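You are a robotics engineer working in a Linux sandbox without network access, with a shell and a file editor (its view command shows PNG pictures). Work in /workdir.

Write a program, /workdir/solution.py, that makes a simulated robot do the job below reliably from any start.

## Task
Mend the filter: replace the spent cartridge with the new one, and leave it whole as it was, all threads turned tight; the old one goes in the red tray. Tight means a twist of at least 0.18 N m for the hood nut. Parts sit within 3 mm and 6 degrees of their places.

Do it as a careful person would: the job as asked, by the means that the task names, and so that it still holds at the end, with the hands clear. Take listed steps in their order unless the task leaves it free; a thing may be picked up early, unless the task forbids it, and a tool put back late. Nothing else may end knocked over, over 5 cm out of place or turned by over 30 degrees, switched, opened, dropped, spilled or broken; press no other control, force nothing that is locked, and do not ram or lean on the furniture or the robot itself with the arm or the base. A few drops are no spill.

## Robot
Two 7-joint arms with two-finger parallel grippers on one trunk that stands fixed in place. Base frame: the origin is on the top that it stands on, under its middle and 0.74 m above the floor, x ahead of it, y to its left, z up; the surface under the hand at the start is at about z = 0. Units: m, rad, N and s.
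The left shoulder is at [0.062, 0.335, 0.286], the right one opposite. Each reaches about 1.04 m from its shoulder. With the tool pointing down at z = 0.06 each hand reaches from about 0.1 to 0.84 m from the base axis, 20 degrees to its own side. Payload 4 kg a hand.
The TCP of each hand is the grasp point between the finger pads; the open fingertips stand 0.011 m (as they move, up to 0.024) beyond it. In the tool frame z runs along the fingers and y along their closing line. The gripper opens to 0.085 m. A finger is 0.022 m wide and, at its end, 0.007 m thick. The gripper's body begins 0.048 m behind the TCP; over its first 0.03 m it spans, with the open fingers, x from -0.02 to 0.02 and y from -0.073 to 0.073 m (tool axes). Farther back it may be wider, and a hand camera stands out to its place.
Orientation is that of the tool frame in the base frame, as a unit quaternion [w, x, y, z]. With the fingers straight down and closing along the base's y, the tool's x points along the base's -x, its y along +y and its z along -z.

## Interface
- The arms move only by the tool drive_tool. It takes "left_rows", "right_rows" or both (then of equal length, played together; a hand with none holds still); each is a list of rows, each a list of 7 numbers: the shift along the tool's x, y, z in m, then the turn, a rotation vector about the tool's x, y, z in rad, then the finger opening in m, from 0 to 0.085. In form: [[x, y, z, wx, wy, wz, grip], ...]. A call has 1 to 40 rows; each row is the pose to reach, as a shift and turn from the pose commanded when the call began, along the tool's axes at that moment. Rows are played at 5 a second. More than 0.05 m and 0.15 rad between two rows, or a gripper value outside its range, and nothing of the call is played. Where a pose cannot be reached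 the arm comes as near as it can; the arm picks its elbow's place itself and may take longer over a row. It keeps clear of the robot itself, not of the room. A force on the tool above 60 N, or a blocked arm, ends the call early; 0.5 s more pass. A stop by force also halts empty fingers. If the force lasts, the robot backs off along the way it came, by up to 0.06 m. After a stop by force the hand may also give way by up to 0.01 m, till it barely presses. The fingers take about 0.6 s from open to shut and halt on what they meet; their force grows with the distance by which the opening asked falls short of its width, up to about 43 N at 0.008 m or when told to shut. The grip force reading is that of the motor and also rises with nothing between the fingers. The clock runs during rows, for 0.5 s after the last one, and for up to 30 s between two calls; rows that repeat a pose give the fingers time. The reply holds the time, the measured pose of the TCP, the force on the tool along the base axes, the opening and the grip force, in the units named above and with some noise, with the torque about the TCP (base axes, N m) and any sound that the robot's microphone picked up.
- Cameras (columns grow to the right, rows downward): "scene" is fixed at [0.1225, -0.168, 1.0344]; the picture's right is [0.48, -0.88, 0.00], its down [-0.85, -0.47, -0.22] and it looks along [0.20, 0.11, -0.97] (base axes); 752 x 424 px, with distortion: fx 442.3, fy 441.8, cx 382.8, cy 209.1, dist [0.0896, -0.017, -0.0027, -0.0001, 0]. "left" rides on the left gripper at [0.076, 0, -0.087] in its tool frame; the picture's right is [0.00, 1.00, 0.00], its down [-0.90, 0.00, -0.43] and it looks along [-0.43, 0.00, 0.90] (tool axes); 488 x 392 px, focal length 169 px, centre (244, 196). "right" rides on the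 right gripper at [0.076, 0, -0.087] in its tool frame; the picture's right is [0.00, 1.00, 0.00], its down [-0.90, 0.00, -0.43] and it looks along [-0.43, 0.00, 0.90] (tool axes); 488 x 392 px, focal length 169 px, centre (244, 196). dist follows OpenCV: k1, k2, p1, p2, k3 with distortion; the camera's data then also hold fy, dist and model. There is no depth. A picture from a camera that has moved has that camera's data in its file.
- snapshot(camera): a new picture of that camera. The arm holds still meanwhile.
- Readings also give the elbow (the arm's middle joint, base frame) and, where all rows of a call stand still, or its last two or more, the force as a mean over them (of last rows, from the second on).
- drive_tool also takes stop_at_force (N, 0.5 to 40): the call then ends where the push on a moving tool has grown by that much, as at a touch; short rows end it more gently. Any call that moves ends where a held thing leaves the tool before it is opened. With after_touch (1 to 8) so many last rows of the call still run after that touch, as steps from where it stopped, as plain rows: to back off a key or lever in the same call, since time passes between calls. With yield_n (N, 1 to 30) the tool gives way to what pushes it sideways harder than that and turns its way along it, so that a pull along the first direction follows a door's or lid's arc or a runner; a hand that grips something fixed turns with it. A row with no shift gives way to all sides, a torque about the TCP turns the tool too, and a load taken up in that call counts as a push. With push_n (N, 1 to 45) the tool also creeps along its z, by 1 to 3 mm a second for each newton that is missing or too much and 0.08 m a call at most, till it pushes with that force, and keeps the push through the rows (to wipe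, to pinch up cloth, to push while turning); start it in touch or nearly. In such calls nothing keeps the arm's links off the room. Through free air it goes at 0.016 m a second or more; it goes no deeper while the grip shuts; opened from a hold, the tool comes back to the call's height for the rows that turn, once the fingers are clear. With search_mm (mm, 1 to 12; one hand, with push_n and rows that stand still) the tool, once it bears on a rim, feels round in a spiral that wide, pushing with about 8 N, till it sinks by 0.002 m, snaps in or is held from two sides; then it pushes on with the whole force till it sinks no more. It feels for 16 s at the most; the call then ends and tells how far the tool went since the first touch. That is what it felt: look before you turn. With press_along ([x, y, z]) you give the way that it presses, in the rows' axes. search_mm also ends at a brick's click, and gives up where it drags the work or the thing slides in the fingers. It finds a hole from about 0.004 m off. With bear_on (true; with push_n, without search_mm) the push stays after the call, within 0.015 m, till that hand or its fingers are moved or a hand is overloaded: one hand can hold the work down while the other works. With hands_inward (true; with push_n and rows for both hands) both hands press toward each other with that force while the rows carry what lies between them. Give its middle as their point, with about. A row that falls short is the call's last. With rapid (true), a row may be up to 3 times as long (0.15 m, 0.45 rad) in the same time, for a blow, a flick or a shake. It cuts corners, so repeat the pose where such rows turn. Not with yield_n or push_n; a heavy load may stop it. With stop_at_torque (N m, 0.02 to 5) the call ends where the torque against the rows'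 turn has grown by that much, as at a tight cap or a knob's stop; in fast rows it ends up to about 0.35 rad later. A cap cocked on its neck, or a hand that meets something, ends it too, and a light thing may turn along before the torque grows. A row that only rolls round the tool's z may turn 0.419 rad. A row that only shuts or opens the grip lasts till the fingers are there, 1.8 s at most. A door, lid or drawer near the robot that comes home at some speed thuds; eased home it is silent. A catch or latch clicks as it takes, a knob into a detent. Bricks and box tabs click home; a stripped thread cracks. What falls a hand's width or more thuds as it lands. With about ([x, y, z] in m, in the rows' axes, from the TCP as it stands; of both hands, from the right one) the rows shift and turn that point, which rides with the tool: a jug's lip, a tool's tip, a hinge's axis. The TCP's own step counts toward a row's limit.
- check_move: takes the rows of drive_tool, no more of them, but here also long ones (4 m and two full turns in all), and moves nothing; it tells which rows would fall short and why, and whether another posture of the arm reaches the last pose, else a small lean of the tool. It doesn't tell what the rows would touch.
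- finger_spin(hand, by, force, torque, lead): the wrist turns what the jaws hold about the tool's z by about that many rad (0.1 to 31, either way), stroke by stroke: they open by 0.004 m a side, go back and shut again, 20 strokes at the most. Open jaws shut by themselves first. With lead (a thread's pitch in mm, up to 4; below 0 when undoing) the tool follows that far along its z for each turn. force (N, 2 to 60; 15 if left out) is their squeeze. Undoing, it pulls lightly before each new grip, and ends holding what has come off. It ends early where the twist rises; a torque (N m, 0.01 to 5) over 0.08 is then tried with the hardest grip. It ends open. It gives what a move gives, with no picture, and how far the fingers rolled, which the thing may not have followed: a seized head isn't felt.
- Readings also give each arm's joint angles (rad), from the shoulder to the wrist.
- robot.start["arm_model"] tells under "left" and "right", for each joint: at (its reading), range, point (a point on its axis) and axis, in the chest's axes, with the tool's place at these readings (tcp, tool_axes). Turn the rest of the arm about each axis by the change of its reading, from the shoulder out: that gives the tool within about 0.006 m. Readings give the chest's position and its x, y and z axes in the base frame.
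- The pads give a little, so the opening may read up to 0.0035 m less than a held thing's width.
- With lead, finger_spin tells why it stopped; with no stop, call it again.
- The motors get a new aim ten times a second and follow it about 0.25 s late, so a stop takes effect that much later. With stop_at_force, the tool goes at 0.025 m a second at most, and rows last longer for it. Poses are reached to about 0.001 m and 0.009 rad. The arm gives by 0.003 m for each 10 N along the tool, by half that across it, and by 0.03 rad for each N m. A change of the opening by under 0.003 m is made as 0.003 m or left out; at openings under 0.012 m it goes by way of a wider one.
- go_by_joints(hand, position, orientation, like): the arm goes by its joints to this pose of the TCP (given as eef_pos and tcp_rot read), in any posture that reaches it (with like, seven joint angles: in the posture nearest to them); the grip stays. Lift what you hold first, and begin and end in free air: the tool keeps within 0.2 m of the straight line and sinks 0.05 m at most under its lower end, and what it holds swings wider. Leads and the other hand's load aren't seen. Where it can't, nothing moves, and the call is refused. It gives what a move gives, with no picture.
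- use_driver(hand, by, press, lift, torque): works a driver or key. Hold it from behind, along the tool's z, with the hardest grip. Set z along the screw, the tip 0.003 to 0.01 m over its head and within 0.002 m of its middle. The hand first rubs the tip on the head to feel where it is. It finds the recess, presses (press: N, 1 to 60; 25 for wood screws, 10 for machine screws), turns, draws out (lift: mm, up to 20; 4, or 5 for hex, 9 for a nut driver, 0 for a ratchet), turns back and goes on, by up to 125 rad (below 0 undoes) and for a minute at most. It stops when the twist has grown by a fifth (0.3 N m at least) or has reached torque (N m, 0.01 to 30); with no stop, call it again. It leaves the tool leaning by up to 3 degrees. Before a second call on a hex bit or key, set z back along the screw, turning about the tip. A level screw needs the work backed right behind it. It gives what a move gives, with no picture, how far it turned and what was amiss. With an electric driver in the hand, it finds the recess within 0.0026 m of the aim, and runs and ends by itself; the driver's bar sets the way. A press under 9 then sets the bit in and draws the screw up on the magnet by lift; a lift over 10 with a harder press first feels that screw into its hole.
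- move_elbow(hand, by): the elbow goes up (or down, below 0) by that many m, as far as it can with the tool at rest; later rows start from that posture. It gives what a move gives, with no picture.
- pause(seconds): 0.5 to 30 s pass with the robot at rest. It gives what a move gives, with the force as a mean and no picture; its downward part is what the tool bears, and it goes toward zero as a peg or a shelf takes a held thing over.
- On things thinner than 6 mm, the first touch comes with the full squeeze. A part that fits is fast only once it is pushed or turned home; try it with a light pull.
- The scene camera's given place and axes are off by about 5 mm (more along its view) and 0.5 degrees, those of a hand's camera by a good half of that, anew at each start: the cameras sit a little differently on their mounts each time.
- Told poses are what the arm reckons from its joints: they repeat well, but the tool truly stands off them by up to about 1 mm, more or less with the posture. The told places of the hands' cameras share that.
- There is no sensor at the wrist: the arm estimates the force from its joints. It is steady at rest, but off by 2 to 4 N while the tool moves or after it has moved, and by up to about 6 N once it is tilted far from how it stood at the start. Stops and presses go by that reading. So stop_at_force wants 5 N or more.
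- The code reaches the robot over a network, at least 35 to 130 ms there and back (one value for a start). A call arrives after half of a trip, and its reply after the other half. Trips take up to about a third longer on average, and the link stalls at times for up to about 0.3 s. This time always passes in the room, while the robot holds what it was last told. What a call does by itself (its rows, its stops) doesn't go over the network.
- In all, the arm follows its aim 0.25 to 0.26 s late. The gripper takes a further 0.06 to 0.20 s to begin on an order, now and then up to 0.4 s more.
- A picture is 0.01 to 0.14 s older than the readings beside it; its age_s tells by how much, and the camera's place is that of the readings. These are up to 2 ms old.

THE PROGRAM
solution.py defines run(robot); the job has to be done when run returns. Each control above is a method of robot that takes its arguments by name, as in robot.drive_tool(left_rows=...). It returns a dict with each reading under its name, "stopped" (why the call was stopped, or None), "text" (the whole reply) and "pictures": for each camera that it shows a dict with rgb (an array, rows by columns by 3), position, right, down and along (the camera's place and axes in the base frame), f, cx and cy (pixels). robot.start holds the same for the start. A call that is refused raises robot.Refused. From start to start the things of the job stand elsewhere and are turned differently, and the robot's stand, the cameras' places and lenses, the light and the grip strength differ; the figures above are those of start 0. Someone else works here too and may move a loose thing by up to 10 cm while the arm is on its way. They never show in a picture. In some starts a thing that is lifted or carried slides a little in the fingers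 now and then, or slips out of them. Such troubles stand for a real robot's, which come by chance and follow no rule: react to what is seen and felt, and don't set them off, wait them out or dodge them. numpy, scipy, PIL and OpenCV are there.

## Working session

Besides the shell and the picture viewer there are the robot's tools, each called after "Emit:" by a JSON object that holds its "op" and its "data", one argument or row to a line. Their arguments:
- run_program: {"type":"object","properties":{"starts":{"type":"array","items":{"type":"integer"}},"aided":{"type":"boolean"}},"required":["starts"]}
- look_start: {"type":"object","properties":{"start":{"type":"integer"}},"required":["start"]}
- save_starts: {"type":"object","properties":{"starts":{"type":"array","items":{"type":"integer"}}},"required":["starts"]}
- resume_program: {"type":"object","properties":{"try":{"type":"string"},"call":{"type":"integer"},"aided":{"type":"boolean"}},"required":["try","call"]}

Start 0 reads:
time: 0.0
left_eef_pos: [0.5425, 0.0281, 0.3305]
left_tcp_rot: [0.001, 0.0, 1.0, 0.0]
left_ft_force: [0.0, 0.0, 0.0]
left_wrist_torque: [0.0, 0.0, 0.0]
left_width: 0.0853
left_grasp_force: 0.0
left_joint angles: [0.403, 0.682, -0.384, 0.845, 0.241, 1.649, 2.454]
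left_elbow: [0.3042, 0.2319, 0.614]
right_eef_pos: [0.4552, -0.4311, 0.3564]
right_tcp_rot: [0.0, -0.001, 1.0, 0.0]
right_ft_force: [0.0, 0.0, 0.0]
right_wrist_torque: [0.0, 0.0, 0.0]
right_width: 0.0853
right_grasp_force: 0.0
right_joint angles: [0.497, 0.318, 1.056, 1.463, -0.276, 1.52, -2.588]
right_elbow: [0.1849, -0.272, 0.684]
chest position: [0.0, 0.0, 0.2859]
chest axes: [[1.0, 0.0004, 0.0], [-0.0004, 1.0, 0.0], [0.0, 0.0, 1.0]]
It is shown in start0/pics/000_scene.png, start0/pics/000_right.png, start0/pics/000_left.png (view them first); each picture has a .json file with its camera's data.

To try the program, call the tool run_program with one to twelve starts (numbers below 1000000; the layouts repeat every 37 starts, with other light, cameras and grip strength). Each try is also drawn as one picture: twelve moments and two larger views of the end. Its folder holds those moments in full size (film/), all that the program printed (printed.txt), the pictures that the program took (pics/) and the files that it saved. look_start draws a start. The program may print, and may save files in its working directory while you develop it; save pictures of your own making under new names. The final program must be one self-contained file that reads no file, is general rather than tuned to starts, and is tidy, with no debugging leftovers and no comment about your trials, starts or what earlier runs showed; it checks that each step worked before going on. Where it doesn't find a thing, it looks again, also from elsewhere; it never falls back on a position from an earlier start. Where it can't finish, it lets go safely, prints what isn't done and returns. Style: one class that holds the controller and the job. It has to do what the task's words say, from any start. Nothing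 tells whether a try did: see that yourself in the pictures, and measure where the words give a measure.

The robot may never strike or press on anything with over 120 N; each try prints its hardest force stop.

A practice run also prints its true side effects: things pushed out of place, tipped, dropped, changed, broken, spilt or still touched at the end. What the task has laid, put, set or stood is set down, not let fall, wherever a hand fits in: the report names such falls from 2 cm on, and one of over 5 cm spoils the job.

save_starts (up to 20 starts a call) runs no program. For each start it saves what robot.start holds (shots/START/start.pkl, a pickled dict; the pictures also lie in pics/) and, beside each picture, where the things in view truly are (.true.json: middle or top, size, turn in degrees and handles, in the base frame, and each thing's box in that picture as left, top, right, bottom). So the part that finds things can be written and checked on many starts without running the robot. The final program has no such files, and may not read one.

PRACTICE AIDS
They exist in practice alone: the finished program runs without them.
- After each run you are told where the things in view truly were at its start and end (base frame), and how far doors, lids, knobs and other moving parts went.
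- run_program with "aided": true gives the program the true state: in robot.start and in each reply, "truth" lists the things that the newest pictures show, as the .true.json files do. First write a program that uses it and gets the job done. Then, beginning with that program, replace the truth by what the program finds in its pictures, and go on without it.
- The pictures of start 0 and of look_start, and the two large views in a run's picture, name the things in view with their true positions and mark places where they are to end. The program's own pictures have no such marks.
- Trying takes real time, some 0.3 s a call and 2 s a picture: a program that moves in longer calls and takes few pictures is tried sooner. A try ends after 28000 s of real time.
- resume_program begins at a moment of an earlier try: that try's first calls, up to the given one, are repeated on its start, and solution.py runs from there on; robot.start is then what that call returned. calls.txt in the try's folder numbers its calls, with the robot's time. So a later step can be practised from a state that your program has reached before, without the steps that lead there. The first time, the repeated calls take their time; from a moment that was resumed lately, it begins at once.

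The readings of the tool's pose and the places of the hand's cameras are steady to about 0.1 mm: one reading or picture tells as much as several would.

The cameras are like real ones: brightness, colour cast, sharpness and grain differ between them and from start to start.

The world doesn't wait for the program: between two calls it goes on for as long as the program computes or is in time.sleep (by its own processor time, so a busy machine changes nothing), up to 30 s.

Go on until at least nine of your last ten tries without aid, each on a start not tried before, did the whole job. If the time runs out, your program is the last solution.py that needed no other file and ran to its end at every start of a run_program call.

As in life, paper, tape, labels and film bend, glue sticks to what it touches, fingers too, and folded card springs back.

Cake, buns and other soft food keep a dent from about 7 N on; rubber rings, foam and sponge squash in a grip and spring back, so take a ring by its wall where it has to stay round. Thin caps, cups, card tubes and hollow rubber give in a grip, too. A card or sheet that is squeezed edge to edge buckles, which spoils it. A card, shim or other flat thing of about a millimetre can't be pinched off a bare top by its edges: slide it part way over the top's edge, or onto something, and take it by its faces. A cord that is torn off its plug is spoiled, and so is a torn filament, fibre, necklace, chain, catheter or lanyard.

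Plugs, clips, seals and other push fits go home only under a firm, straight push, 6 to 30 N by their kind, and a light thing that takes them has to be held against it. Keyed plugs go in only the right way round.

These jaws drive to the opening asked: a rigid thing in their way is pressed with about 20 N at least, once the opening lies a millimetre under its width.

```bash
cd /workdir; ls -laR . | head -50; cat start0/pics/*.json; nproc; python3 -V
```

```text
.:
total 16
drwxr-xr-x  4 agent agent 4096 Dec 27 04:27 .
drwxr-xr-x 22 root  root  4096 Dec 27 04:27 ..
drwxr-xr-x  2 agent agent 4096 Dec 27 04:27 pics
drwxr-xr-x  3 agent agent 4096 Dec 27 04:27 start0

./pics:
total 8
drwxr-xr-x 2 agent agent 4096 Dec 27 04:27 .
drwxr-xr-x 4 agent agent 4096 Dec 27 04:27 ..

./start0:
total 12
drwxr-xr-x 3 agent agent 4096 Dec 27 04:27 .
drwxr-xr-x 4 agent agent 4096 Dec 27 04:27 ..
drwxr-xr-x 2 agent agent 4096 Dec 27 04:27 pics

./start0/pics:
total 1112
drwxr-xr-x 2 agent agent   4096 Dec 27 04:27 .
drwxr-xr-x 3 agent agent   4096 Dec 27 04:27 ..
-rw-r--r-- 1 agent agent    193 Jan  1  1970 000_left.json
-rw-r--r-- 1 agent agent 290108 Jan  1  1970 000_left.png
-rw-r--r-- 1 agent agent    195 Jan  1  1970 000_right.json
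-rw-r--r-- 1 agent agent 319694 Jan  1  1970 000_right.png
-rw-r--r-- 1 agent agent    276 Jan  1  1970 000_scene.json
-rw-r--r-- 1 agent agent 502977 Jan  1  1970 000_scene.png
{"position": [0.4663, 0.0287, 0.4184], "right": [-0.0005, 1.0, 0.0009], "down": [0.9014, -0.0, 0.4328], "along": [0.4329, 0.0011, -0.9014], "f": 169.2, "cx": 244.0, "cy": 196.0, "age_s": 0.092}{"position": [0.3791, -0.4318, 0.4431], "right": [-0.0027, 1.0, 0.0008], "down": [0.9024, 0.002, 0.4309], "along": [0.4309, 0.0018, -0.9024], "f": 169.2, "cx": 244.0, "cy": 196.0, "age_s": 0.092}{"position": [0.1225, -0.168, 1.0344], "right": [0.4811, -0.8766, 0.0], "down": [-0.8545, -0.469, -0.2235], "along": [0.1959, 0.1075, -0.9747], "f": 442.3, "cx": 382.8, "cy": 209.1, "fy": 441.8, "dist": [0.0896, -0.017, -0.0027, -0.0001, 0], "model": "radial", "age_s": 0.096}2
Python 3.13.15
```

View /workdir/start0/pics/000_scene.png

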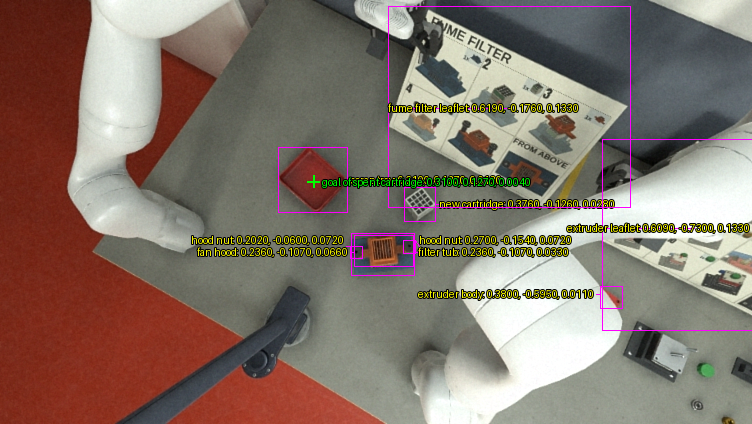

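View /workdir/start0/pics/000_right.png

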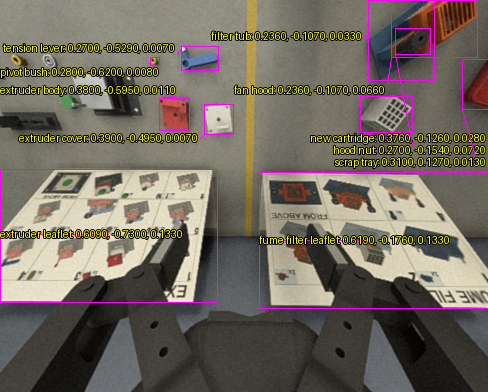

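View /workdir/start0/pics/000_left.png

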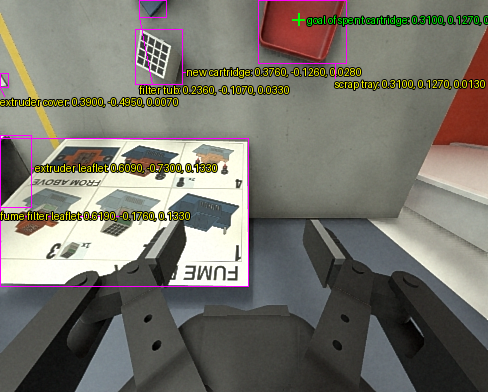

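Emit:
{"op": "save_starts", "data": {
  "starts": [0,1,2,3,4,5,6,7,8,9,10,11,12,13,14,15,16,17,18,19]
}}

```text
shots/0: start.pkl, pics/000_scene.true.json, pics/000_right.true.json, pics/000_left.true.json
shots/1: start.pkl, pics/000_scene.true.json, pics/000_right.true.json, pics/000_left.true.json
shots/2: start.pkl, pics/000_scene.true.json, pics/000_right.true.json, pics/000_left.true.json
shots/3: start.pkl, pics/000_scene.true.json, pics/000_right.true.json, pics/000_left.true.json
shots/4: start.pkl, pics/000_scene.true.json, pics/000_right.true.json, pics/000_left.true.json
shots/5: start.pkl, pics/000_scene.true.json, pics/000_right.true.json, pics/000_left.true.json
shots/6: start.pkl, pics/000_scene.true.json, pics/000_right.true.json, pics/000_left.true.json
shots/7: start.pkl, pics/000_scene.true.json, pics/000_right.true.json, pics/000_left.true.json
shots/8: start.pkl, pics/000_scene.true.json, pics/000_right.true.json, pics/000_left.true.json
shots/9: start.pkl, pics/000_scene.true.json, pics/000_right.true.json, pics/000_left.true.json
shots/10: start.pkl, pics/000_scene.true.json, pics/000_right.true.json, pics/000_left.true.json
shots/11: start.pkl, pics/000_scene.true.json, pics/000_right.true.json, pics/000_left.true.json
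shots/12: start.pkl, pics/000_scene.true.json, pics/000_right.true.json, pics/000_left.true.json
shots/13: start.pkl, pics/000_scene.true.json, pics/000_right.true.json, pics/000_left.true.json
shots/14: start.pkl, pics/000_scene.true.json, pics/000_right.true.json, pics/000_left.true.json
shots/15: start.pkl, pics/000_scene.true.json, pics/000_right.true.json, pics/000_left.true.json
shots/16: start.pkl, pics/000_scene.true.json, pics/000_right.true.json, pics/000_left.true.json
shots/17: start.pkl, pics/000_scene.true.json, pics/000_right.true.json, pics/000_left.true.json
shots/18: start.pkl, pics/000_scene.true.json, pics/000_right.true.json, pics/000_left.true.json
shots/19: start.pkl, pics/000_scene.true.json, pics/000_right.true.json, pics/000_left.true.json
```

Emit:
{"op": "save_starts", "data": {
  "starts": [20,21,22,23,24,25,26,27,28,29,30,31,32,33,34,35,36]
}}

```text
shots/20: start.pkl, pics/000_scene.true.json, pics/000_right.true.json, pics/000_left.true.json
shots/21: start.pkl, pics/000_scene.true.json, pics/000_right.true.json, pics/000_left.true.json
shots/22: start.pkl, pics/000_scene.true.json, pics/000_right.true.json, pics/000_left.true.json
shots/23: start.pkl, pics/000_scene.true.json, pics/000_right.true.json, pics/000_left.true.json
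shots/24: start.pkl, pics/000_scene.true.json, pics/000_right.true.json, pics/000_left.true.json
shots/25: start.pkl, pics/000_scene.true.json, pics/000_right.true.json, pics/000_left.true.json
shots/26: start.pkl, pics/000_scene.true.json, pics/000_right.true.json, pics/000_left.true.json
shots/27: start.pkl, pics/000_scene.true.json, pics/000_right.true.json, pics/000_left.true.json
shots/28: start.pkl, pics/000_scene.true.json, pics/000_right.true.json, pics/000_left.true.json
shots/29: start.pkl, pics/000_scene.true.json, pics/000_right.true.json, pics/000_left.true.json
shots/30: start.pkl, pics/000_scene.true.json, pics/000_right.true.json, pics/000_left.true.json
shots/31: start.pkl, pics/000_scene.true.json, pics/000_right.true.json, pics/000_left.true.json
shots/32: start.pkl, pics/000_scene.true.json, pics/000_right.true.json, pics/000_left.true.json
shots/33: start.pkl, pics/000_scene.true.json, pics/000_right.true.json, pics/000_left.true.json
shots/34: start.pkl, pics/000_scene.true.json, pics/000_right.true.json, pics/000_left.true.json
shots/35: start.pkl, pics/000_scene.true.json, pics/000_right.true.json, pics/000_left.true.json
shots/36: start.pkl, pics/000_scene.true.json, pics/000_right.true.json, pics/000_left.true.json
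```

```bash
cd /workdir; ls -R shots/0; cat shots/0/pics/000_scene.true.json; echo; python3 -c "
import pickle
d=pickle.load(open('shots/0/start.pkl','rb'))
for k,v in d.items():
    if k=='pictures':
        for c,p in v.items(): print(c,{a:(b if a!='rgb' else b.shape) for a,b in p.items()})
    else: print(k,repr(v))
"; pip list 2>/dev/null; free -g
```

```text
shots/0:
pics
start.pkl

shots/0/pics:
000_left.json
000_left.png
000_left.true.json
000_right.json
000_right.png
000_right.true.json
000_scene.json
000_scene.png
000_scene.true.json
{"time_s": 0.0, "things": [{"name": "filter tub", "centre": [0.236, -0.107, 0.033], "size": [0.142, 0.084, 0.066], "yaw": -54.0, "tilt": 0, "foot_top_z": [0.0, 0.066], "box": [351, 233, 414, 275]}, {"name": "new cartridge", "centre": [0.376, -0.126, 0.028], "size": [0.05, 0.054, 0.056], "yaw": 65.0, "tilt": 0, "foot_top_z": [0.0, 0.056], "box": [404, 187, 435, 221]}, {"name": "fan hood", "centre": [0.236, -0.107, 0.066], "size": [0.134, 0.062, 0.04], "yaw": -54.0, "tilt": 0, "foot_top_z": [0.046, 0.086], "box": [354, 235, 413, 266]}, {"name": "hood nut", "centre": [0.202, -0.06, 0.072], "size": [0.026, 0.026, 0.041], "yaw": -54.0, "tilt": 0, "foot_top_z": [0.052, 0.093], "box": [350, 246, 362, 258]}, {"name": "hood nut", "centre": [0.27, -0.154, 0.072], "size": [0.026, 0.026, 0.041], "yaw": -54.0, "tilt": 0, "foot_top_z": [0.052, 0.093], "box": [403, 240, 415, 253]}, {"name": "red tray", "top": [0.31, 0.127, 0.004], "size": [0.12, 0.1], "yaw": -102.0}, {"name": "fume filter leaflet", "centre": [0.619, -0.176, 0.133], "size": [0.42, 0.193, 0.265], "yaw": -91.0, "tilt": 0, "foot_top_z": [0.0, 0.265], "box": [388, 6, 630, 207]}, {"name": "extruder cover", "centre": [0.39, -0.495, 0.007], "size": [0.059, 0.059, 0.014], "yaw": -84.0, "tilt":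 0, "foot_top_z": [0.0, 0.014]}, {"name": "extruder body", "centre": [0.38, -0.595, 0.011], "size": [0.059, 0.059, 0.022], "yaw": -98.0, "tilt": 0, "foot_top_z": [0.0, 0.022], "box": [600, 286, 622, 308]}, {"name": "tension lever", "centre": [0.27, -0.529, 0.007], "size": [0.075, 0.038, 0.014], "yaw": -80.0, "tilt": 0, "foot_top_z": [0.0, 0.014]}, {"name": "scrap tray", "centre": [0.31, 0.127, 0.013], "size": [0.13, 0.11, 0.025], "yaw": -102.0, "tilt": 0, "foot_top_z": [0.0, 0.025], "box": [278, 147, 347, 212]}, {"name": "extruder leaflet", "centre": [0.609, -0.73, 0.133], "size": [0.42, 0.193, 0.265], "yaw": -90.0, "tilt": 0, "foot_top_z": [0.0, 0.265], "box": [602, 139, 786, 330]}, {"name": "pivot bush", "centre": [0.28, -0.62, 0.008], "size": [0.011, 0.011, 0.016], "yaw": -90.0, "tilt": 0, "foot_top_z": [0.0, 0.016]}]}
stopped None
text 'time: 0.0\nleft_eef_pos: [0.5425, 0.0281, 0.3305]\nleft_tcp_rot: [0.001, 0.0, 1.0, 0.0]\nleft_ft_force: [0.0, 0.0, 0.0]\nleft_wrist_torque: [0.0, 0.0, 0.0]\nleft_width: 0.0853\nleft_grasp_force: 0.0\nleft_joint angles: [0.403, 0.682, -0.384, 0.845, 0.241, 1.649, 2.454]\nleft_elbow: [0.3042, 0.2319, 0.614]\nright_eef_pos: [0.4552, -0.4311, 0.3564]\nright_tcp_rot: [0.0, -0.001, 1.0, 0.0]\nright_ft_force: [0.0, 0.0, 0.0]\nright_wrist_torque: [0.0, 0.0, 0.0]\nright_width: 0.0853\nright_grasp_force: 0.0\nright_joint angles: [0.497, 0.318, 1.056, 1.463, -0.276, 1.52, -2.588]\nright_elbow: [0.1849, -0.272, 0.684]\nchest position: [0.0, 0.0, 0.2859]\nchest axes: [[1.0, 0.0004, 0.0], [-0.0004, 1.0, 0.0], [0.0, 0.0, 1.0]]'
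time 0.0
left_eef_pos [0.5425, 0.0281, 0.3305]
left_tcp_rot [0.001, 0.0, 1.0, 0.0]
left_ft_force [0.0, 0.0, 0.0]
left_wrist_torque [0.0, 0.0, 0.0]
left_width 0.0853
left_grasp_force 0.0
left_joint angles [0.403, 0.682, -0.384, 0.845, 0.241, 1.649, 2.454]
left_elbow [0.3042, 0.2319, 0.614]
right_eef_pos [0.4552, -0.4311, 0.3564]
right_tcp_rot [0.0, -0.001, 1.0, 0.0]
right_ft_force [0.0, 0.0, 0.0]
right_wrist_torque [0.0, 0.0, 0.0]
right_width 0.0853
right_grasp_force 0.0
right_joint angles [0.497, 0.318, 1.056, 1.463, -0.276, 1.52, -2.588]
right_elbow [0.1849, -0.272, 0.684]
chest position [0.0, 0.0, 0.2859]
chest axes [[1.0, 0.0004, 0.0], [-0.0004, 1.0, 0.0], [0.0, 0.0, 1.0]]
scene {'position': array([ 0.1225, -0.168 ,  1.0344]), 'right': array([ 0.4811, -0.8766,  0.    ]), 'down': array([-0.8545, -0.469 , -0.2235]), 'along': array([ 0.1959,  0.1075, -0.9747]), 'f': 442.3, 'cx': 382.8, 'cy': 209.1, 'fy': 441.8, 'dist': array([ 0.0896, -0.017 , -0.0027, -0.0001,  0.    ]), 'model': 'radial', 'age_s': 0.096, 'rgb': (424, 752, 3)}
right {'position': array([ 0.3791, -0.4318,  0.4431]), 'right': array([-2.7e-03,  1.0e+00,  8.0e-04]), 'down': array([0.9024, 0.002 , 0.4309]), 'along': array([ 0.4309,  0.0018, -0.9024]), 'f': 169.2, 'cx': 244.0, 'cy': 196.0, 'age_s': 0.092, 'rgb': (392, 488, 3)}
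left {'position': array([0.4663, 0.0287, 0.4184]), 'right': array([-5.e-04,  1.e+00,  9.e-04]), 'down': array([ 0.9014, -0.    ,  0.4328]), 'along': array([ 0.4329,  0.0011, -0.9014]), 'f': 169.2, 'cx': 244.0, 'cy': 196.0, 'age_s': 0.092, 'rgb': (392, 488, 3)}
arm_model {'left': {'at': [0.40369, 0.6819, -0.38432, 0.84509, 0.24051, 1.64846, 2.45358], 'range': [[-3.05433, 3.05433], [-2.19911, 2.19911], [-3.05433, 3.05433], [0.03491, 2.53073], [-3.05433, 3.05433], [-2.04204, 2.04204], [-3.05433, 3.05433]], 'point': [[0.06, 0.33, -0.1283], [0.0621, 0.3349, 0.0], [0.1865, 0.2887, 0.1634], [0.3044, 0.232, 0.3282], [0.4608, 0.0952, 0.3461], [0.5422, 0.0279, 0.3544], [0.5423, 0.0278, 0.1869]], 'axis': [[0.0, 0.0, -1.0], [0.3928, 0.9196, 0.0], [0.5796, -0.2475, 0.7764], [0.6319, 0.7382, -0.2363], [0.7696, -0.6337, 0.0783], [0.6356, 0.7721, 0.0012], [0.0013, 0.0004, -1.0]], 'slides': [False, False, False, False, False, False, False], 'tcp': [0.5425, 0.0279, 0.0449], 'tool_axes': [[-1.0, 0.0007, -0.0013], [0.0007, 1.0, 0.0004], [0.0013, 0.0004, -1.0]]}, 'right': {'at': [0.49742, 0.31817, 1.0568, 1.46346, -0.27594, 1.52036, -2.58867], 'range': [[-3.05433, 3.05433], [-2.19911, 2.19911], [-3.05433, 3.05433], [0.03491, 2.53073], [-3.05433, 3.05433], [-2.04204, 2.04204], [-3.05433, 3.05433]], 'point': [[0.06, -0.33, -0.1283], [0.0626, -0.3347, 0.0], [0.1235, -0.3089, 0.1999], [0.1844, -0.2723, 0.3979], [0.3649, -0.3761, 0.3855], [0.4551, -0.4313, 0.3801], [0.455, -0.4312, 0.2127]], 'axis': [[0.0, 0.0, 1.0], [-0.4771, 0.8789, 0.0], [-0.275, -0.1493, -0.9498], [0.4922, 0.8267, -0.2724], [-0.8506, 0.5233, 0.0512], [0.524, 0.8517, -0.0003], [0.0008, -0.0002, 1.0]], 'slides': [False, False, False, False, False, False, False], 'tcp': [0.4549, -0.4311, 0.0706], 'tool_axes': [[-1.0, -0.0014, 0.0008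], [-0.0014, 1.0, 0.0002], [-0.0008, 0.0002, -1.0]]}}
               total        used        free      shared  buff/cache   available
Mem:               3           0           3           0           0           3
Swap:              0           0           0
```

```bash
cd /workdir; mkdir -p dev; cat > dev/summ.py <<'E'
import json,pickle,glob,numpy as np
for s in range(37):
    th={}
    for c in ['scene','left','right']:
        for t in json.load(open(f'shots/{s}/pics/000_{c}.true.json'))['things']:
            n=t['name']
            if n in th and n!='hood nut': continue
            th.setdefault(n,[])
            if t.get('centre') not in [x.get('centre') for x in th[n]]: th[n].append(t)
    d=pickle.load(open(f'shots/{s}/start.pkl','rb'))
    print(s, 'L',d['left_eef_pos'],'R',d['right_eef_pos'],'chest',d['chest position'], 'cam',d['pictures']['scene']['position'])
    for n in ['filter tub','new cartridge','scrap tray','fume filter leaflet']:
        for t in th.get(n,[]): print('    ',n,t['centre'],t['size'],t['yaw'],t['tilt'])
    print('    ',[n for n in th if n not in ['filter tub','new cartridge','scrap tray','fume filter leaflet','red tray','fan hood']], len(th.get('hood nut',[])))
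E
python3 dev/summ.py
python3 -c "
from PIL import Image
im=Image.open('shots/0/pics/000_scene.png').crop((260,0,660,300)).resize((1600,1200),Image.LANCZOS); im.save('dev/a.png')"
```

```text
0 L [0.5425, 0.0281, 0.3305] R [0.4552, -0.4311, 0.3564] chest [0.0, 0.0, 0.2859] cam [ 0.1225 -0.168   1.0344]
     filter tub [0.236, -0.107, 0.033] [0.142, 0.084, 0.066] -54.0 0
     new cartridge [0.376, -0.126, 0.028] [0.05, 0.054, 0.056] 65.0 0
     scrap tray [0.31, 0.127, 0.013] [0.13, 0.11, 0.025] -102.0 0
     fume filter leaflet [0.619, -0.176, 0.133] [0.42, 0.193, 0.265] -91.0 0
     ['hood nut', 'extruder cover', 'extruder body', 'tension lever', 'extruder leaflet', 'pivot bush'] 2
1 L [0.4401, 0.1337, 0.3323] R [0.4903, -0.2351, 0.3032] chest [0.0001, 0.0, 0.2857] cam [0.0472 0.0247 0.9544]
     filter tub [0.276, -0.043, 0.033] [0.142, 0.084, 0.066] -100.0 0
     new cartridge [0.244, -0.188, 0.028] [0.05, 0.054, 0.056] -177.0 0
     scrap tray [0.288, 0.148, 0.013] [0.13, 0.11, 0.025] -18.0 0
     fume filter leaflet [0.614, 0.05, 0.133] [0.42, 0.193, 0.265] -87.0 0
     ['hood nut', 'extruder cover', 'extruder body', 'tension lever'] 2
2 L [0.4241, 0.178, 0.3222] R [0.4644, -0.2825, 0.3331] chest [0.0001, 0.0001, 0.2859] cam [-0.0536 -0.1264  0.9379]
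     filter tub [0.343, -0.03, 0.033] [0.142, 0.084, 0.066] -35.0 0
     new cartridge [0.288, -0.183, 0.028] [0.05, 0.054, 0.056] 171.0 0
     scrap tray [0.274, 0.157, 0.013] [0.13, 0.11, 0.025] -106.0 0
     fume filter leaflet [0.542, 0.056, 0.133] [0.42, 0.193, 0.265] -91.0 0
     ['hood nut', 'extruder cover', 'extruder body', 'tension lever'] 2
3 L [0.4771, 0.2605, 0.318] R [0.429, -0.165, 0.2973] chest [0.0, -0.0002, 0.2859] cam [0.0839 0.1474 0.9214]
     filter tub [0.3, 0.004, 0.033] [0.142, 0.084, 0.066] -116.0 0
     new cartridge [0.425, -0.162, 0.028] [0.05, 0.054, 0.056] 88.0 0
     scrap tray [0.39, 0.21, 0.013] [0.13, 0.11, 0.025] -64.0 0
     fume filter leaflet [0.596, 0.038, 0.133] [0.42, 0.193, 0.265] -94.0 0
     ['hood nut', 'extruder cover', 'tension lever', 'extruder body'] 2
4 L [0.4355, 0.1463, 0.3392] R [0.4651, -0.2818, 0.33] chest [0.0, -0.0, 0.286] cam [-0.0185 -0.1782  0.9406]
     filter tub [0.405, -0.064, 0.033] [0.142, 0.084, 0.066] -70.0 0
     new cartridge [0.275, -0.05, 0.028] [0.05, 0.054, 0.056] 80.0 0
     scrap tray [0.199, 0.108, 0.013] [0.13, 0.11, 0.025] 55.0 0
     fume filter leaflet [0.611, -0.088, 0.133] [0.42, 0.193, 0.265] -92.0 0
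     ['hood nut', 'extruder cover', 'extruder body', 'tension lever', 'pivot bush', 'extruder leaflet'] 2
5 L [0.4441, 0.1196, 0.3361] R [0.4676, -0.2768, 0.2797] chest [-0.0002, 0.0, 0.2858] cam [ 0.0498 -0.1892  0.9389]
     filter tub [0.344, -0.091, 0.033] [0.142, 0.084, 0.066] -126.0 0
     new cartridge [0.209, -0.19, 0.028] [0.05, 0.054, 0.056] 64.0 0
     scrap tray [0.325, 0.133, 0.013] [0.13, 0.11, 0.025] -67.0 0
     fume filter leaflet [0.596, -0.101, 0.133] [0.42, 0.193, 0.265] -98.0 0
     ['hood nut', 'extruder cover', 'tension lever', 'extruder body'] 2
6 L [0.4295, 0.164, 0.2519] R [0.4812, -0.2527, 0.3376] chest [0.0001, -0.0001, 0.2859] cam [ 0.0453 -0.163   0.9662]
     filter tub [0.232, -0.045, 0.033] [0.142, 0.084, 0.066] -124.0 0
     new cartridge [0.4, -0.032, 0.028] [0.05, 0.054, 0.056] 6.0 0
     scrap tray [0.367, 0.153, 0.013] [0.13, 0.11, 0.025] -58.0 0
     fume filter leaflet [0.586, 0.058, 0.133] [0.42, 0.193, 0.265] -85.0 0
     ['hood nut', 'extruder cover', 'extruder body', 'tension lever'] 2
7 L [0.4774, 0.5001, 0.3168] R [0.3692, 0.0716, 0.2788] chest [0.0001, 0.0, 0.2857] cam [0.8857 1.4918 1.1954]
     filter tub [0.493, 0.383, 0.033] [0.142, 0.084, 0.066] -113.0 0
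     new cartridge [0.599, 0.311, 0.028] [0.05, 0.054, 0.056] 9.0 0
     scrap tray [0.723, 0.468, 0.013] [0.13, 0.11, 0.025] -146.0 0
     fume filter leaflet [0.733, 0.149, 0.133] [0.42, 0.193, 0.265] -138.0 0
     ['hood nut', 'extruder cover', 'extruder body', 'tension lever', 'pivot bush', 'extruder leaflet'] 2
8 L [0.3669, 0.0827, 0.3365] R [0.4721, -0.2692, 0.2808] chest [-0.0001, -0.0, 0.2858] cam [-0.0825 -0.0426  0.9417]
     filter tub [0.219, -0.092, 0.033] [0.142, 0.084, 0.066] -128.0 0
     new cartridge [0.366, 0.02, 0.028] [0.05, 0.054, 0.056] 117.0 0
     scrap tray [0.277, 0.168, 0.013] [0.13, 0.11, 0.025] -99.0 0
     fume filter leaflet [0.538, -0.104, 0.133] [0.42, 0.193, 0.265] -83.0 0
     ['hood nut', 'extruder cover', 'extruder body', 'tension lever'] 2
9 L [0.3916, 0.4427, 0.3468] R [0.3726, 0.0516, 0.2279] chest [0.0, -0.0, 0.2859] cam [0.3397 0.6915 1.0178]
     filter tub [0.55, 0.532, 0.033] [0.142, 0.084, 0.066] -163.0 0
     new cartridge [0.526, 0.287, 0.028] [0.05, 0.054, 0.056] -44.0 0
     ['hood nut', 'extruder body', 'extruder cover', 'extruder leaflet', 'pivot bush', 'tension lever', 'feed knob'] 2
10 L [0.4502, 0.4707, 0.3539] R [0.3735, 0.0449, 0.3036] chest [0.0001, 0.0, 0.2857] cam [0.4842 0.6718 0.9603]
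     filter tub [0.601, 0.371, 0.033] [0.142, 0.084, 0.066] -139.0 0
     new cartridge [0.452, 0.28, 0.028] [0.05, 0.054, 0.056] 150.0 0
     scrap tray [0.725, 0.507, 0.013] [0.13, 0.11, 0.025] -124.0 0
     ['hood nut', 'extruder cover', 'extruder body', 'tension lever', 'pivot bush', 'extruder leaflet'] 2
11 L [0.4104, 0.2085, 0.3095] R [0.4336, -0.1526, 0.2652] chest [0.0, -0.0001, 0.2857] cam [ 0.4859 -0.2201  1.0001]
     filter tub [0.473, 0.049, 0.033] [0.142, 0.084, 0.066] -9.0 0
     new cartridge [0.46, -0.075, 0.028] [0.05, 0.054, 0.056] -36.0 0
     scrap tray [0.179, 0.076, 0.013] [0.13, 0.11, 0.025] 26.0 0
     fume filter leaflet [0.536, 0.273, 0.133] [0.42, 0.193, 0.265] -5.0 0
     ['hood nut'] 2
12 L [0.3752, -0.0264, 0.2489] R [0.359, -0.2875, 0.3434] chest [0.0001, -0.0, 0.2857] cam [-0.0788 -0.2074  0.9489]
     filter tub [0.192, -0.136, 0.033] [0.142, 0.084, 0.066] -117.0 0
     new cartridge [0.216, 0.023, 0.028] [0.05, 0.054, 0.056] 114.0 0
     scrap tray [0.188, 0.186, 0.013] [0.13, 0.11, 0.025] -115.0 0
     fume filter leaflet [0.448, -0.143, 0.133] [0.42, 0.193, 0.265] -94.0 0
     ['hood nut', 'extruder cover', 'extruder body'] 2
13 L [0.4517, 0.0865, 0.3194] R [0.4498, -0.3055, 0.2622] chest [0.0001, 0.0001, 0.2858] cam [-0.0376 -0.2643  0.9664]
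     filter tub [0.266, -0.066, 0.033] [0.142, 0.084, 0.066] -111.0 0
     new cartridge [0.166, -0.212, 0.028] [0.05, 0.054, 0.056] -156.0 0
     scrap tray [0.252, 0.217, 0.013] [0.13, 0.11, 0.025] -89.0 0
     fume filter leaflet [0.506, 0.025, 0.133] [0.42, 0.193, 0.265] -91.0 0
     ['hood nut', 'extruder cover', 'extruder body', 'extruder leaflet', 'tension lever'] 2
14 L [0.4213, 0.6346, 0.2908] R [0.3753, 0.023, 0.3412] chest [-0.0, -0.0, 0.2856] cam [0.3196 0.5326 1.0365]
     filter tub [0.611, 0.336, 0.033] [0.142, 0.084, 0.066] -122.0 0
     new cartridge [0.376, 0.321, 0.028] [0.05, 0.054, 0.056] -111.0 0
     ['hood nut', 'extruder leaflet', 'extruder body', 'extruder cover', 'pivot bush', 'tension lever', 'feed knob'] 2
15 L [0.3735, -0.041, 0.3572] R [0.4711, -0.5866, 0.274] chest [0.0001, 0.0001, 0.2858] cam [-0.2704 -0.2736  1.3409]
     filter tub [0.227, -0.151, 0.033] [0.142, 0.084, 0.066] -117.0 0
     new cartridge [0.382, -0.198, 0.028] [0.05, 0.054, 0.056] 68.0 0
     scrap tray [0.292, 0.105, 0.013] [0.13, 0.11, 0.025] -77.0 0
     fume filter leaflet [0.556, -0.062, 0.133] [0.42, 0.193, 0.265] -90.0 0
     ['hood nut', 'extruder leaflet', 'extruder body', 'extruder cover', 'pivot bush', 'tension lever', 'feed knob', 'cap screw', 'idler bearing'] 2
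16 L [0.4531, 0.0796, 0.3469] R [0.5538, -0.3717, 0.2643] chest [-0.0001, 0.0, 0.2857] cam [ 0.0037 -0.1515  1.0469]
     filter tub [0.251, -0.055, 0.033] [0.142, 0.084, 0.066] -41.0 0
     new cartridge [0.177, -0.183, 0.028] [0.05, 0.054, 0.056] -4.0 0
     scrap tray [0.376, 0.116, 0.013] [0.13, 0.11, 0.025] -96.0 0
     fume filter leaflet [0.583, 0.106, 0.133] [0.42, 0.193, 0.265] -95.0 0
     ['hood nut', 'extruder cover', 'extruder leaflet', 'extruder body', 'tension lever', 'pivot bush'] 2
17 L [0.4467, 0.107, 0.3027] R [0.4581, -0.292, 0.323] chest [0.0001, -0.0, 0.2857] cam [0.0358 0.1524 0.9536]
     filter tub [0.41, -0.122, 0.033] [0.142, 0.084, 0.066] -123.0 0
     new cartridge [0.256, 0.034, 0.028] [0.05, 0.054, 0.056] 50.0 0
     scrap tray [0.413, 0.154, 0.013] [0.13, 0.11, 0.025] 86.0 0
     fume filter leaflet [0.617, 0.047, 0.133] [0.42, 0.193, 0.265] -92.0 0
     ['hood nut', 'extruder cover', 'extruder body', 'tension lever', 'pivot bush', 'extruder leaflet'] 2
18 L [0.42, 0.1874, 0.2613] R [0.4174, -0.1935, 0.33] chest [-0.0001, 0.0001, 0.286] cam [ 0.0105 -0.0048  0.9695]
     filter tub [0.226, -0.017, 0.033] [0.142, 0.084, 0.066] -115.0 0
     new cartridge [0.28, -0.198, 0.028] [0.05, 0.054, 0.056] -26.0 0
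     scrap tray [0.194, 0.241, 0.013] [0.13, 0.11, 0.025] -103.0 0
     fume filter leaflet [0.487, 0.037, 0.133] [0.42, 0.193, 0.265] -81.0 0
     ['hood nut', 'extruder cover'] 2
19 L [0.424, 0.1785, 0.3463] R [0.4187, -0.1894, 0.3225] chest [0.0001, -0.0001, 0.286] cam [0.0167 0.1391 0.9547]
     filter tub [0.328, -0.012, 0.033] [0.142, 0.084, 0.066] -115.0 0
     new cartridge [0.312, -0.186, 0.028] [0.05, 0.054, 0.056] -89.0 0
     scrap tray [0.346, 0.234, 0.013] [0.13, 0.11, 0.025] -63.0 0
     fume filter leaflet [0.576, -0.069, 0.133] [0.42, 0.193, 0.265] -88.0 0
     ['hood nut', 'extruder cover', 'tension lever', 'extruder body'] 2
20 L [0.4174, 0.1924, 0.3528] R [0.4292, -0.1653, 0.3273] chest [-0.0001, 0.0001, 0.2858] cam [-0.0666  0.0366  0.9751]
     filter tub [0.387, 0.072, 0.033] [0.142, 0.084, 0.066] -126.0 0
     new cartridge [0.255, -0.128, 0.028] [0.05, 0.054, 0.056] 43.0 0
     fume filter leaflet [0.614, 0.092, 0.133] [0.42, 0.193, 0.265] -94.0 0
     ['hood nut', 'extruder cover', 'tension lever', 'extruder body', 'pivot bush'] 2
21 L [0.538, 0.078, 0.3229] R [0.421, -0.344, 0.2609] chest [0.0, 0.0002, 0.2858] cam [-0.1729  0.3321  0.7597]
     filter tub [0.365, -0.089, 0.033] [0.142, 0.084, 0.066] -111.0 0
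     new cartridge [0.177, -0.134, 0.028] [0.05, 0.054, 0.056] 121.0 0
     scrap tray [0.396, 0.093, 0.013] [0.13, 0.11, 0.025] -57.0 0
     fume filter leaflet [0.613, -0.091, 0.133] [0.42, 0.193, 0.265] -92.0 0
     ['hood nut', 'extruder cover', 'tension lever', 'extruder body', 'pivot bush'] 2
22 L [0.473, 0.2694, 0.2896] R [0.4269, -0.1689, 0.3347] chest [0.0001, -0.0002, 0.2858] cam [0.1167 0.1267 0.9471]
     filter tub [0.298, 0.019, 0.033] [0.142, 0.084, 0.066] -71.0 0
     new cartridge [0.332, -0.176, 0.028] [0.05, 0.054, 0.056] 138.0 0
     scrap tray [0.333, 0.223, 0.013] [0.13, 0.11, 0.025] -96.0 0
     fume filter leaflet [0.593, 0.061, 0.133] [0.42, 0.193, 0.265] -98.0 0
     ['hood nut', 'extruder cover', 'tension lever'] 2
23 L [0.5225, 0.3472, 0.3015] R [0.4382, -0.1393, 0.2812] chest [-0.0001, 0.0001, 0.2858] cam [ 0.0425 -0.0752  0.9705]
     filter tub [0.358, 0.072, 0.033] [0.142, 0.084, 0.066] -112.0 0
     new cartridge [0.317, -0.202, 0.028] [0.05, 0.054, 0.056] 50.0 0
     scrap tray [0.358, 0.243, 0.013] [0.13, 0.11, 0.025] -99.0 0
     fume filter leaflet [0.57, 0.083, 0.133] [0.42, 0.193, 0.265] -88.0 0
     ['hood nut', 'extruder cover', 'tension lever', 'extruder body'] 2
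24 L [0.4942, 0.2289, 0.2518] R [0.4255, -0.1737, 0.3278] chest [-0.0001, -0.0001, 0.2857] cam [0.0332 0.1316 0.9369]
     filter tub [0.403, 0.01, 0.033] [0.142, 0.084, 0.066] -72.0 0
     new cartridge [0.39, -0.125, 0.028] [0.05, 0.054, 0.056] -51.0 0
     scrap tray [0.213, -0.096, 0.013] [0.13, 0.11, 0.025] -22.0 0
     fume filter leaflet [0.605, 0.009, 0.133] [0.42, 0.193, 0.265] -93.0 0
     ['hood nut', 'extruder cover', 'tension lever'] 2
25 L [0.5422, 0.035, 0.2927] R [0.509, -0.3702, 0.2523] chest [0.0, 0.0, 0.2859] cam [ 0.0493 -0.0462  0.9851]
     filter tub [0.232, -0.084, 0.033] [0.142, 0.084, 0.066] -126.0 0
     new cartridge [0.378, -0.126, 0.028] [0.05, 0.054, 0.056] 89.0 0
     scrap tray [0.356, 0.122, 0.013] [0.13, 0.11, 0.025] -62.0 0
     fume filter leaflet [0.583, -0.153, 0.133] [0.42, 0.193, 0.265] -94.0 0
     ['hood nut', 'extruder cover', 'extruder body', 'tension lever', 'extruder leaflet', 'pivot bush'] 2
26 L [0.3758, 0.0216, 0.2577] R [0.3495, -0.2987, 0.3445] chest [-0.0, -0.0001, 0.2859] cam [-0.0484  0.1349  0.9084]
     filter tub [0.266, -0.091, 0.033] [0.142, 0.084, 0.066] -105.0 0
     new cartridge [0.255, -0.22, 0.028] [0.05, 0.054, 0.056] 14.0 0
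     scrap tray [0.305, 0.193, 0.013] [0.13, 0.11, 0.025] -65.0 0
     fume filter leaflet [0.541, -0.032, 0.133] [0.42, 0.193, 0.265] -82.0 0
     ['hood nut', 'extruder cover', 'tension lever', 'extruder body', 'pivot bush'] 2
27 L [0.5357, 0.0896, 0.2874] R [0.3455, -0.3035, 0.3489] chest [-0.0002, -0.0002, 0.2857] cam [0.0702 0.1404 0.9799]
     filter tub [0.248, -0.102, 0.033] [0.142, 0.084, 0.066] -89.0 0
     new cartridge [0.348, -0.197, 0.028] [0.05, 0.054, 0.056] 93.0 0
     scrap tray [0.349, 0.141, 0.013] [0.13, 0.11, 0.025] -57.0 0
     fume filter leaflet [0.61, -0.167, 0.133] [0.42, 0.193, 0.265] -88.0 0
     ['hood nut', 'extruder cover', 'tension lever', 'extruder body'] 2
28 L [0.4735, 0.2665, 0.2875] R [0.4331, -0.1552, 0.2712] chest [-0.0001, 0.0, 0.2858] cam [-0.1175 -0.4258  0.789 ]
     filter tub [0.193, 0.019, 0.033] [0.142, 0.084, 0.066] -93.0 0
     new cartridge [0.214, -0.192, 0.028] [0.05, 0.054, 0.056] 56.0 0
     scrap tray [0.321, 0.212, 0.013] [0.13, 0.11, 0.025] -88.0 0
     fume filter leaflet [0.55, -0.001, 0.133] [0.42, 0.193, 0.265] -83.0 0
     ['hood nut', 'extruder cover', 'tension lever', 'extruder body'] 2
29 L [0.4329, 0.5557, 0.2493] R [0.3713, 0.0617, 0.256] chest [-0.0001, 0.0001, 0.2858] cam [0.2848 0.4729 0.9991]
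     filter tub [0.545, 0.429, 0.033] [0.142, 0.084, 0.066] -122.0 0
     new cartridge [0.4, 0.363, 0.028] [0.05, 0.054, 0.056] -82.0 0
     scrap tray [0.756, 0.563, 0.013] [0.13, 0.11, 0.025] -131.0 0
     fume filter leaflet [0.728, 0.187, 0.133] [0.42, 0.193, 0.265] -126.0 0
     ['hood nut', 'extruder cover', 'extruder body', 'tension lever', 'pivot bush', 'extruder leaflet', 'feed knob'] 2
30 L [0.4601, 0.5013, 0.3161] R [0.376, 0.0172, 0.3084] chest [-0.0001, 0.0002, 0.2858] cam [0.6886 0.8958 0.8936]
     filter tub [0.64, 0.449, 0.033] [0.142, 0.084, 0.066] -114.0 0
     new cartridge [0.603, 0.291, 0.028] [0.05, 0.054, 0.056] -98.0 0
     ['hood nut', 'extruder body', 'extruder leaflet', 'extruder cover', 'pivot bush', 'tension lever', 'feed knob'] 2
31 L [0.448, 0.1044, 0.282] R [0.5134, -0.2707, 0.261] chest [0.0001, 0.0001, 0.2859] cam [-0.0123 -0.1367  0.953 ]
     filter tub [0.356, -0.076, 0.033] [0.142, 0.084, 0.066] -64.0 0
     new cartridge [0.23, -0.158, 0.028] [0.05, 0.054, 0.056] 71.0 0
     scrap tray [0.359, 0.169, 0.013] [0.13, 0.11, 0.025] -106.0 0
     fume filter leaflet [0.597, -0.02, 0.133] [0.42, 0.193, 0.265] -82.0 0
     ['hood nut', 'extruder cover', 'extruder body', 'tension lever', 'extruder leaflet'] 2
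32 L [0.4137, 0.5029, 0.3192] R [0.3756, 0.0113, 0.3216] chest [0.0, -0.0001, 0.2858] cam [0.4412 0.807  1.3748]
     filter tub [0.549, 0.54, 0.033] [0.142, 0.084, 0.066] -129.0 0
     new cartridge [0.573, 0.242, 0.028] [0.05, 0.054, 0.056] -56.0 0
     scrap tray [0.689, 0.442, 0.013] [0.13, 0.11, 0.025] -120.0 0
     ['hood nut', 'extruder leaflet', 'extruder body', 'extruder cover', 'pivot bush', 'tension lever', 'feed knob'] 2
33 L [0.374, 0.038, 0.2747] R [0.4459, -0.3105, 0.2501] chest [0.0002, 0.0001, 0.2857] cam [ 0.0603 -0.1521  0.9884]
     filter tub [0.249, -0.073, 0.033] [0.142, 0.084, 0.066] -133.0 0
     new cartridge [0.243, -0.237, 0.028] [0.05, 0.054, 0.056] 137.0 0
     scrap tray [0.308, 0.145, 0.013] [0.13, 0.11, 0.025] -65.0 0
     fume filter leaflet [0.596, -0.13, 0.133] [0.42, 0.193, 0.265] -81.0 0
     ['hood nut', 'extruder cover', 'tension lever', 'extruder body', 'pivot bush'] 2
34 L [0.443, 0.1233, 0.2934] R [0.5287, -0.38, 0.2494] chest [0.0001, 0.0001, 0.2858] cam [0.0624 0.1447 0.9798]
     filter tub [0.392, -0.095, 0.033] [0.142, 0.084, 0.066] -33.0 0
     new cartridge [0.281, -0.272, 0.028] [0.05, 0.054, 0.056] -170.0 0
     scrap tray [0.377, 0.18, 0.013] [0.13, 0.11, 0.025] -86.0 0
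     fume filter leaflet [0.606, 0.016, 0.133] [0.42, 0.193, 0.265] -91.0 0
     ['hood nut', 'extruder cover', 'extruder body', 'extruder leaflet', 'tension lever', 'pivot bush'] 2
35 L [0.4089, 0.2108, 0.3339] R [0.4472, -0.1089, 0.2717] chest [-0.0, 0.0001, 0.2859] cam [0.1109 0.1376 0.9761]
     filter tub [0.223, 0.033, 0.033] [0.142, 0.084, 0.066] -113.0 0
     new cartridge [0.369, -0.117, 0.028] [0.05, 0.054, 0.056] 94.0 0
     scrap tray [0.387, 0.068, 0.013] [0.13, 0.11, 0.025] -3.0 0
     fume filter leaflet [0.623, -0.017, 0.133] [0.42, 0.193, 0.265] -89.0 0
     ['hood nut', 'extruder cover', 'tension lever'] 2
36 L [0.4353, 0.1484, 0.2634] R [0.4908, -0.2337, 0.2937] chest [0.0001, 0.0, 0.2856] cam [-0.0865 -0.0544  0.9809]
     filter tub [0.275, -0.021, 0.033] [0.142, 0.084, 0.066] -100.0 0
     new cartridge [0.175, -0.183, 0.028] [0.05, 0.054, 0.056] 50.0 0
     scrap tray [0.239, 0.172, 0.013] [0.13, 0.11, 0.025] -57.0 0
     fume filter leaflet [0.498, 0.158, 0.133] [0.42, 0.193, 0.265] -95.0 0
     ['hood nut', 'extruder cover', 'extruder body', 'extruder leaflet', 'tension lever'] 2
```

View /workdir/dev/a.png

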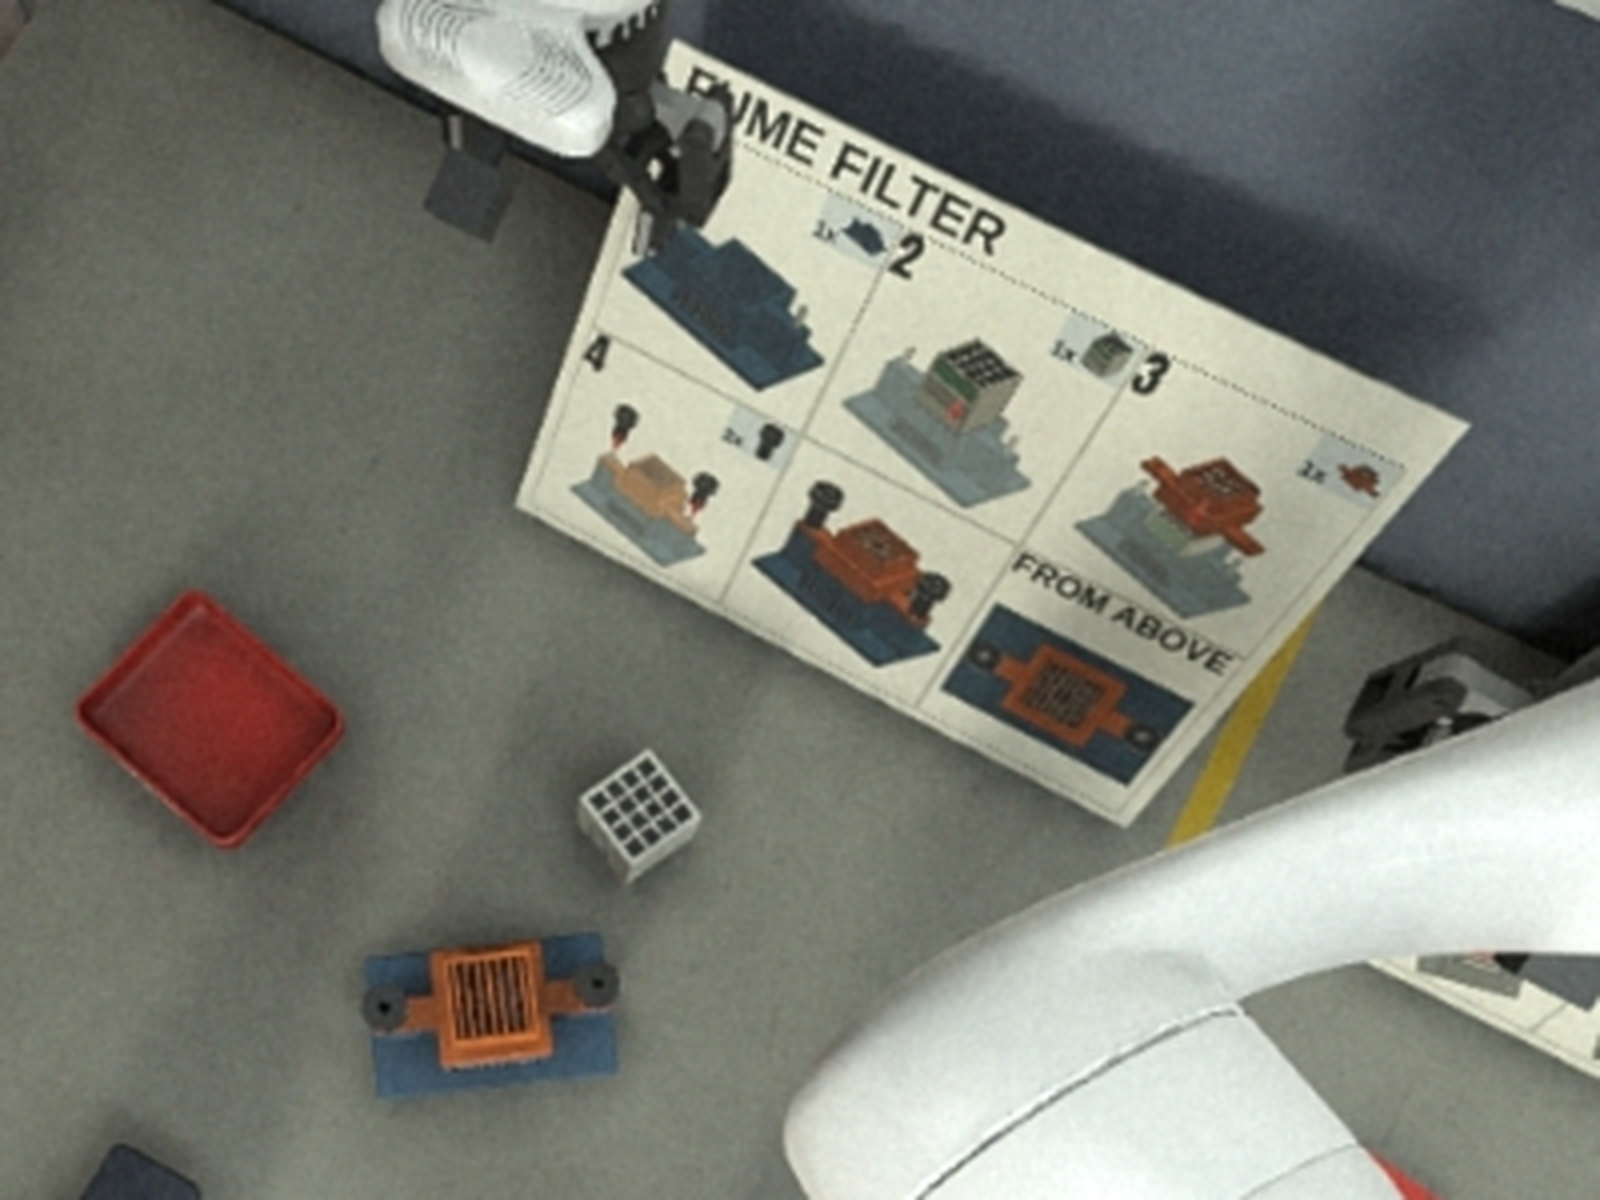

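```bash
cd /workdir; python3 -c "
from PIL import Image,ImageDraw
for k,rng in enumerate([range(0,12),range(12,24),range(24,37)]):
    W,H=600,338
    M=Image.new('RGB',(W*3,H*(5 if k==2 else 4)))
    for i,s in enumerate(rng):
        im=Image.open(f'shots/{s}/pics/000_scene.png'); sz=im.size; im=im.resize((W,H)); ImageDraw.Draw(im).text((5,5),f'{s} {sz}',fill='yellow',font_size=20)
        M.paste(im,(i%3*W,i//3*H))
    M.save(f'dev/m{k}.png')
"
```

```text
(no output)
```

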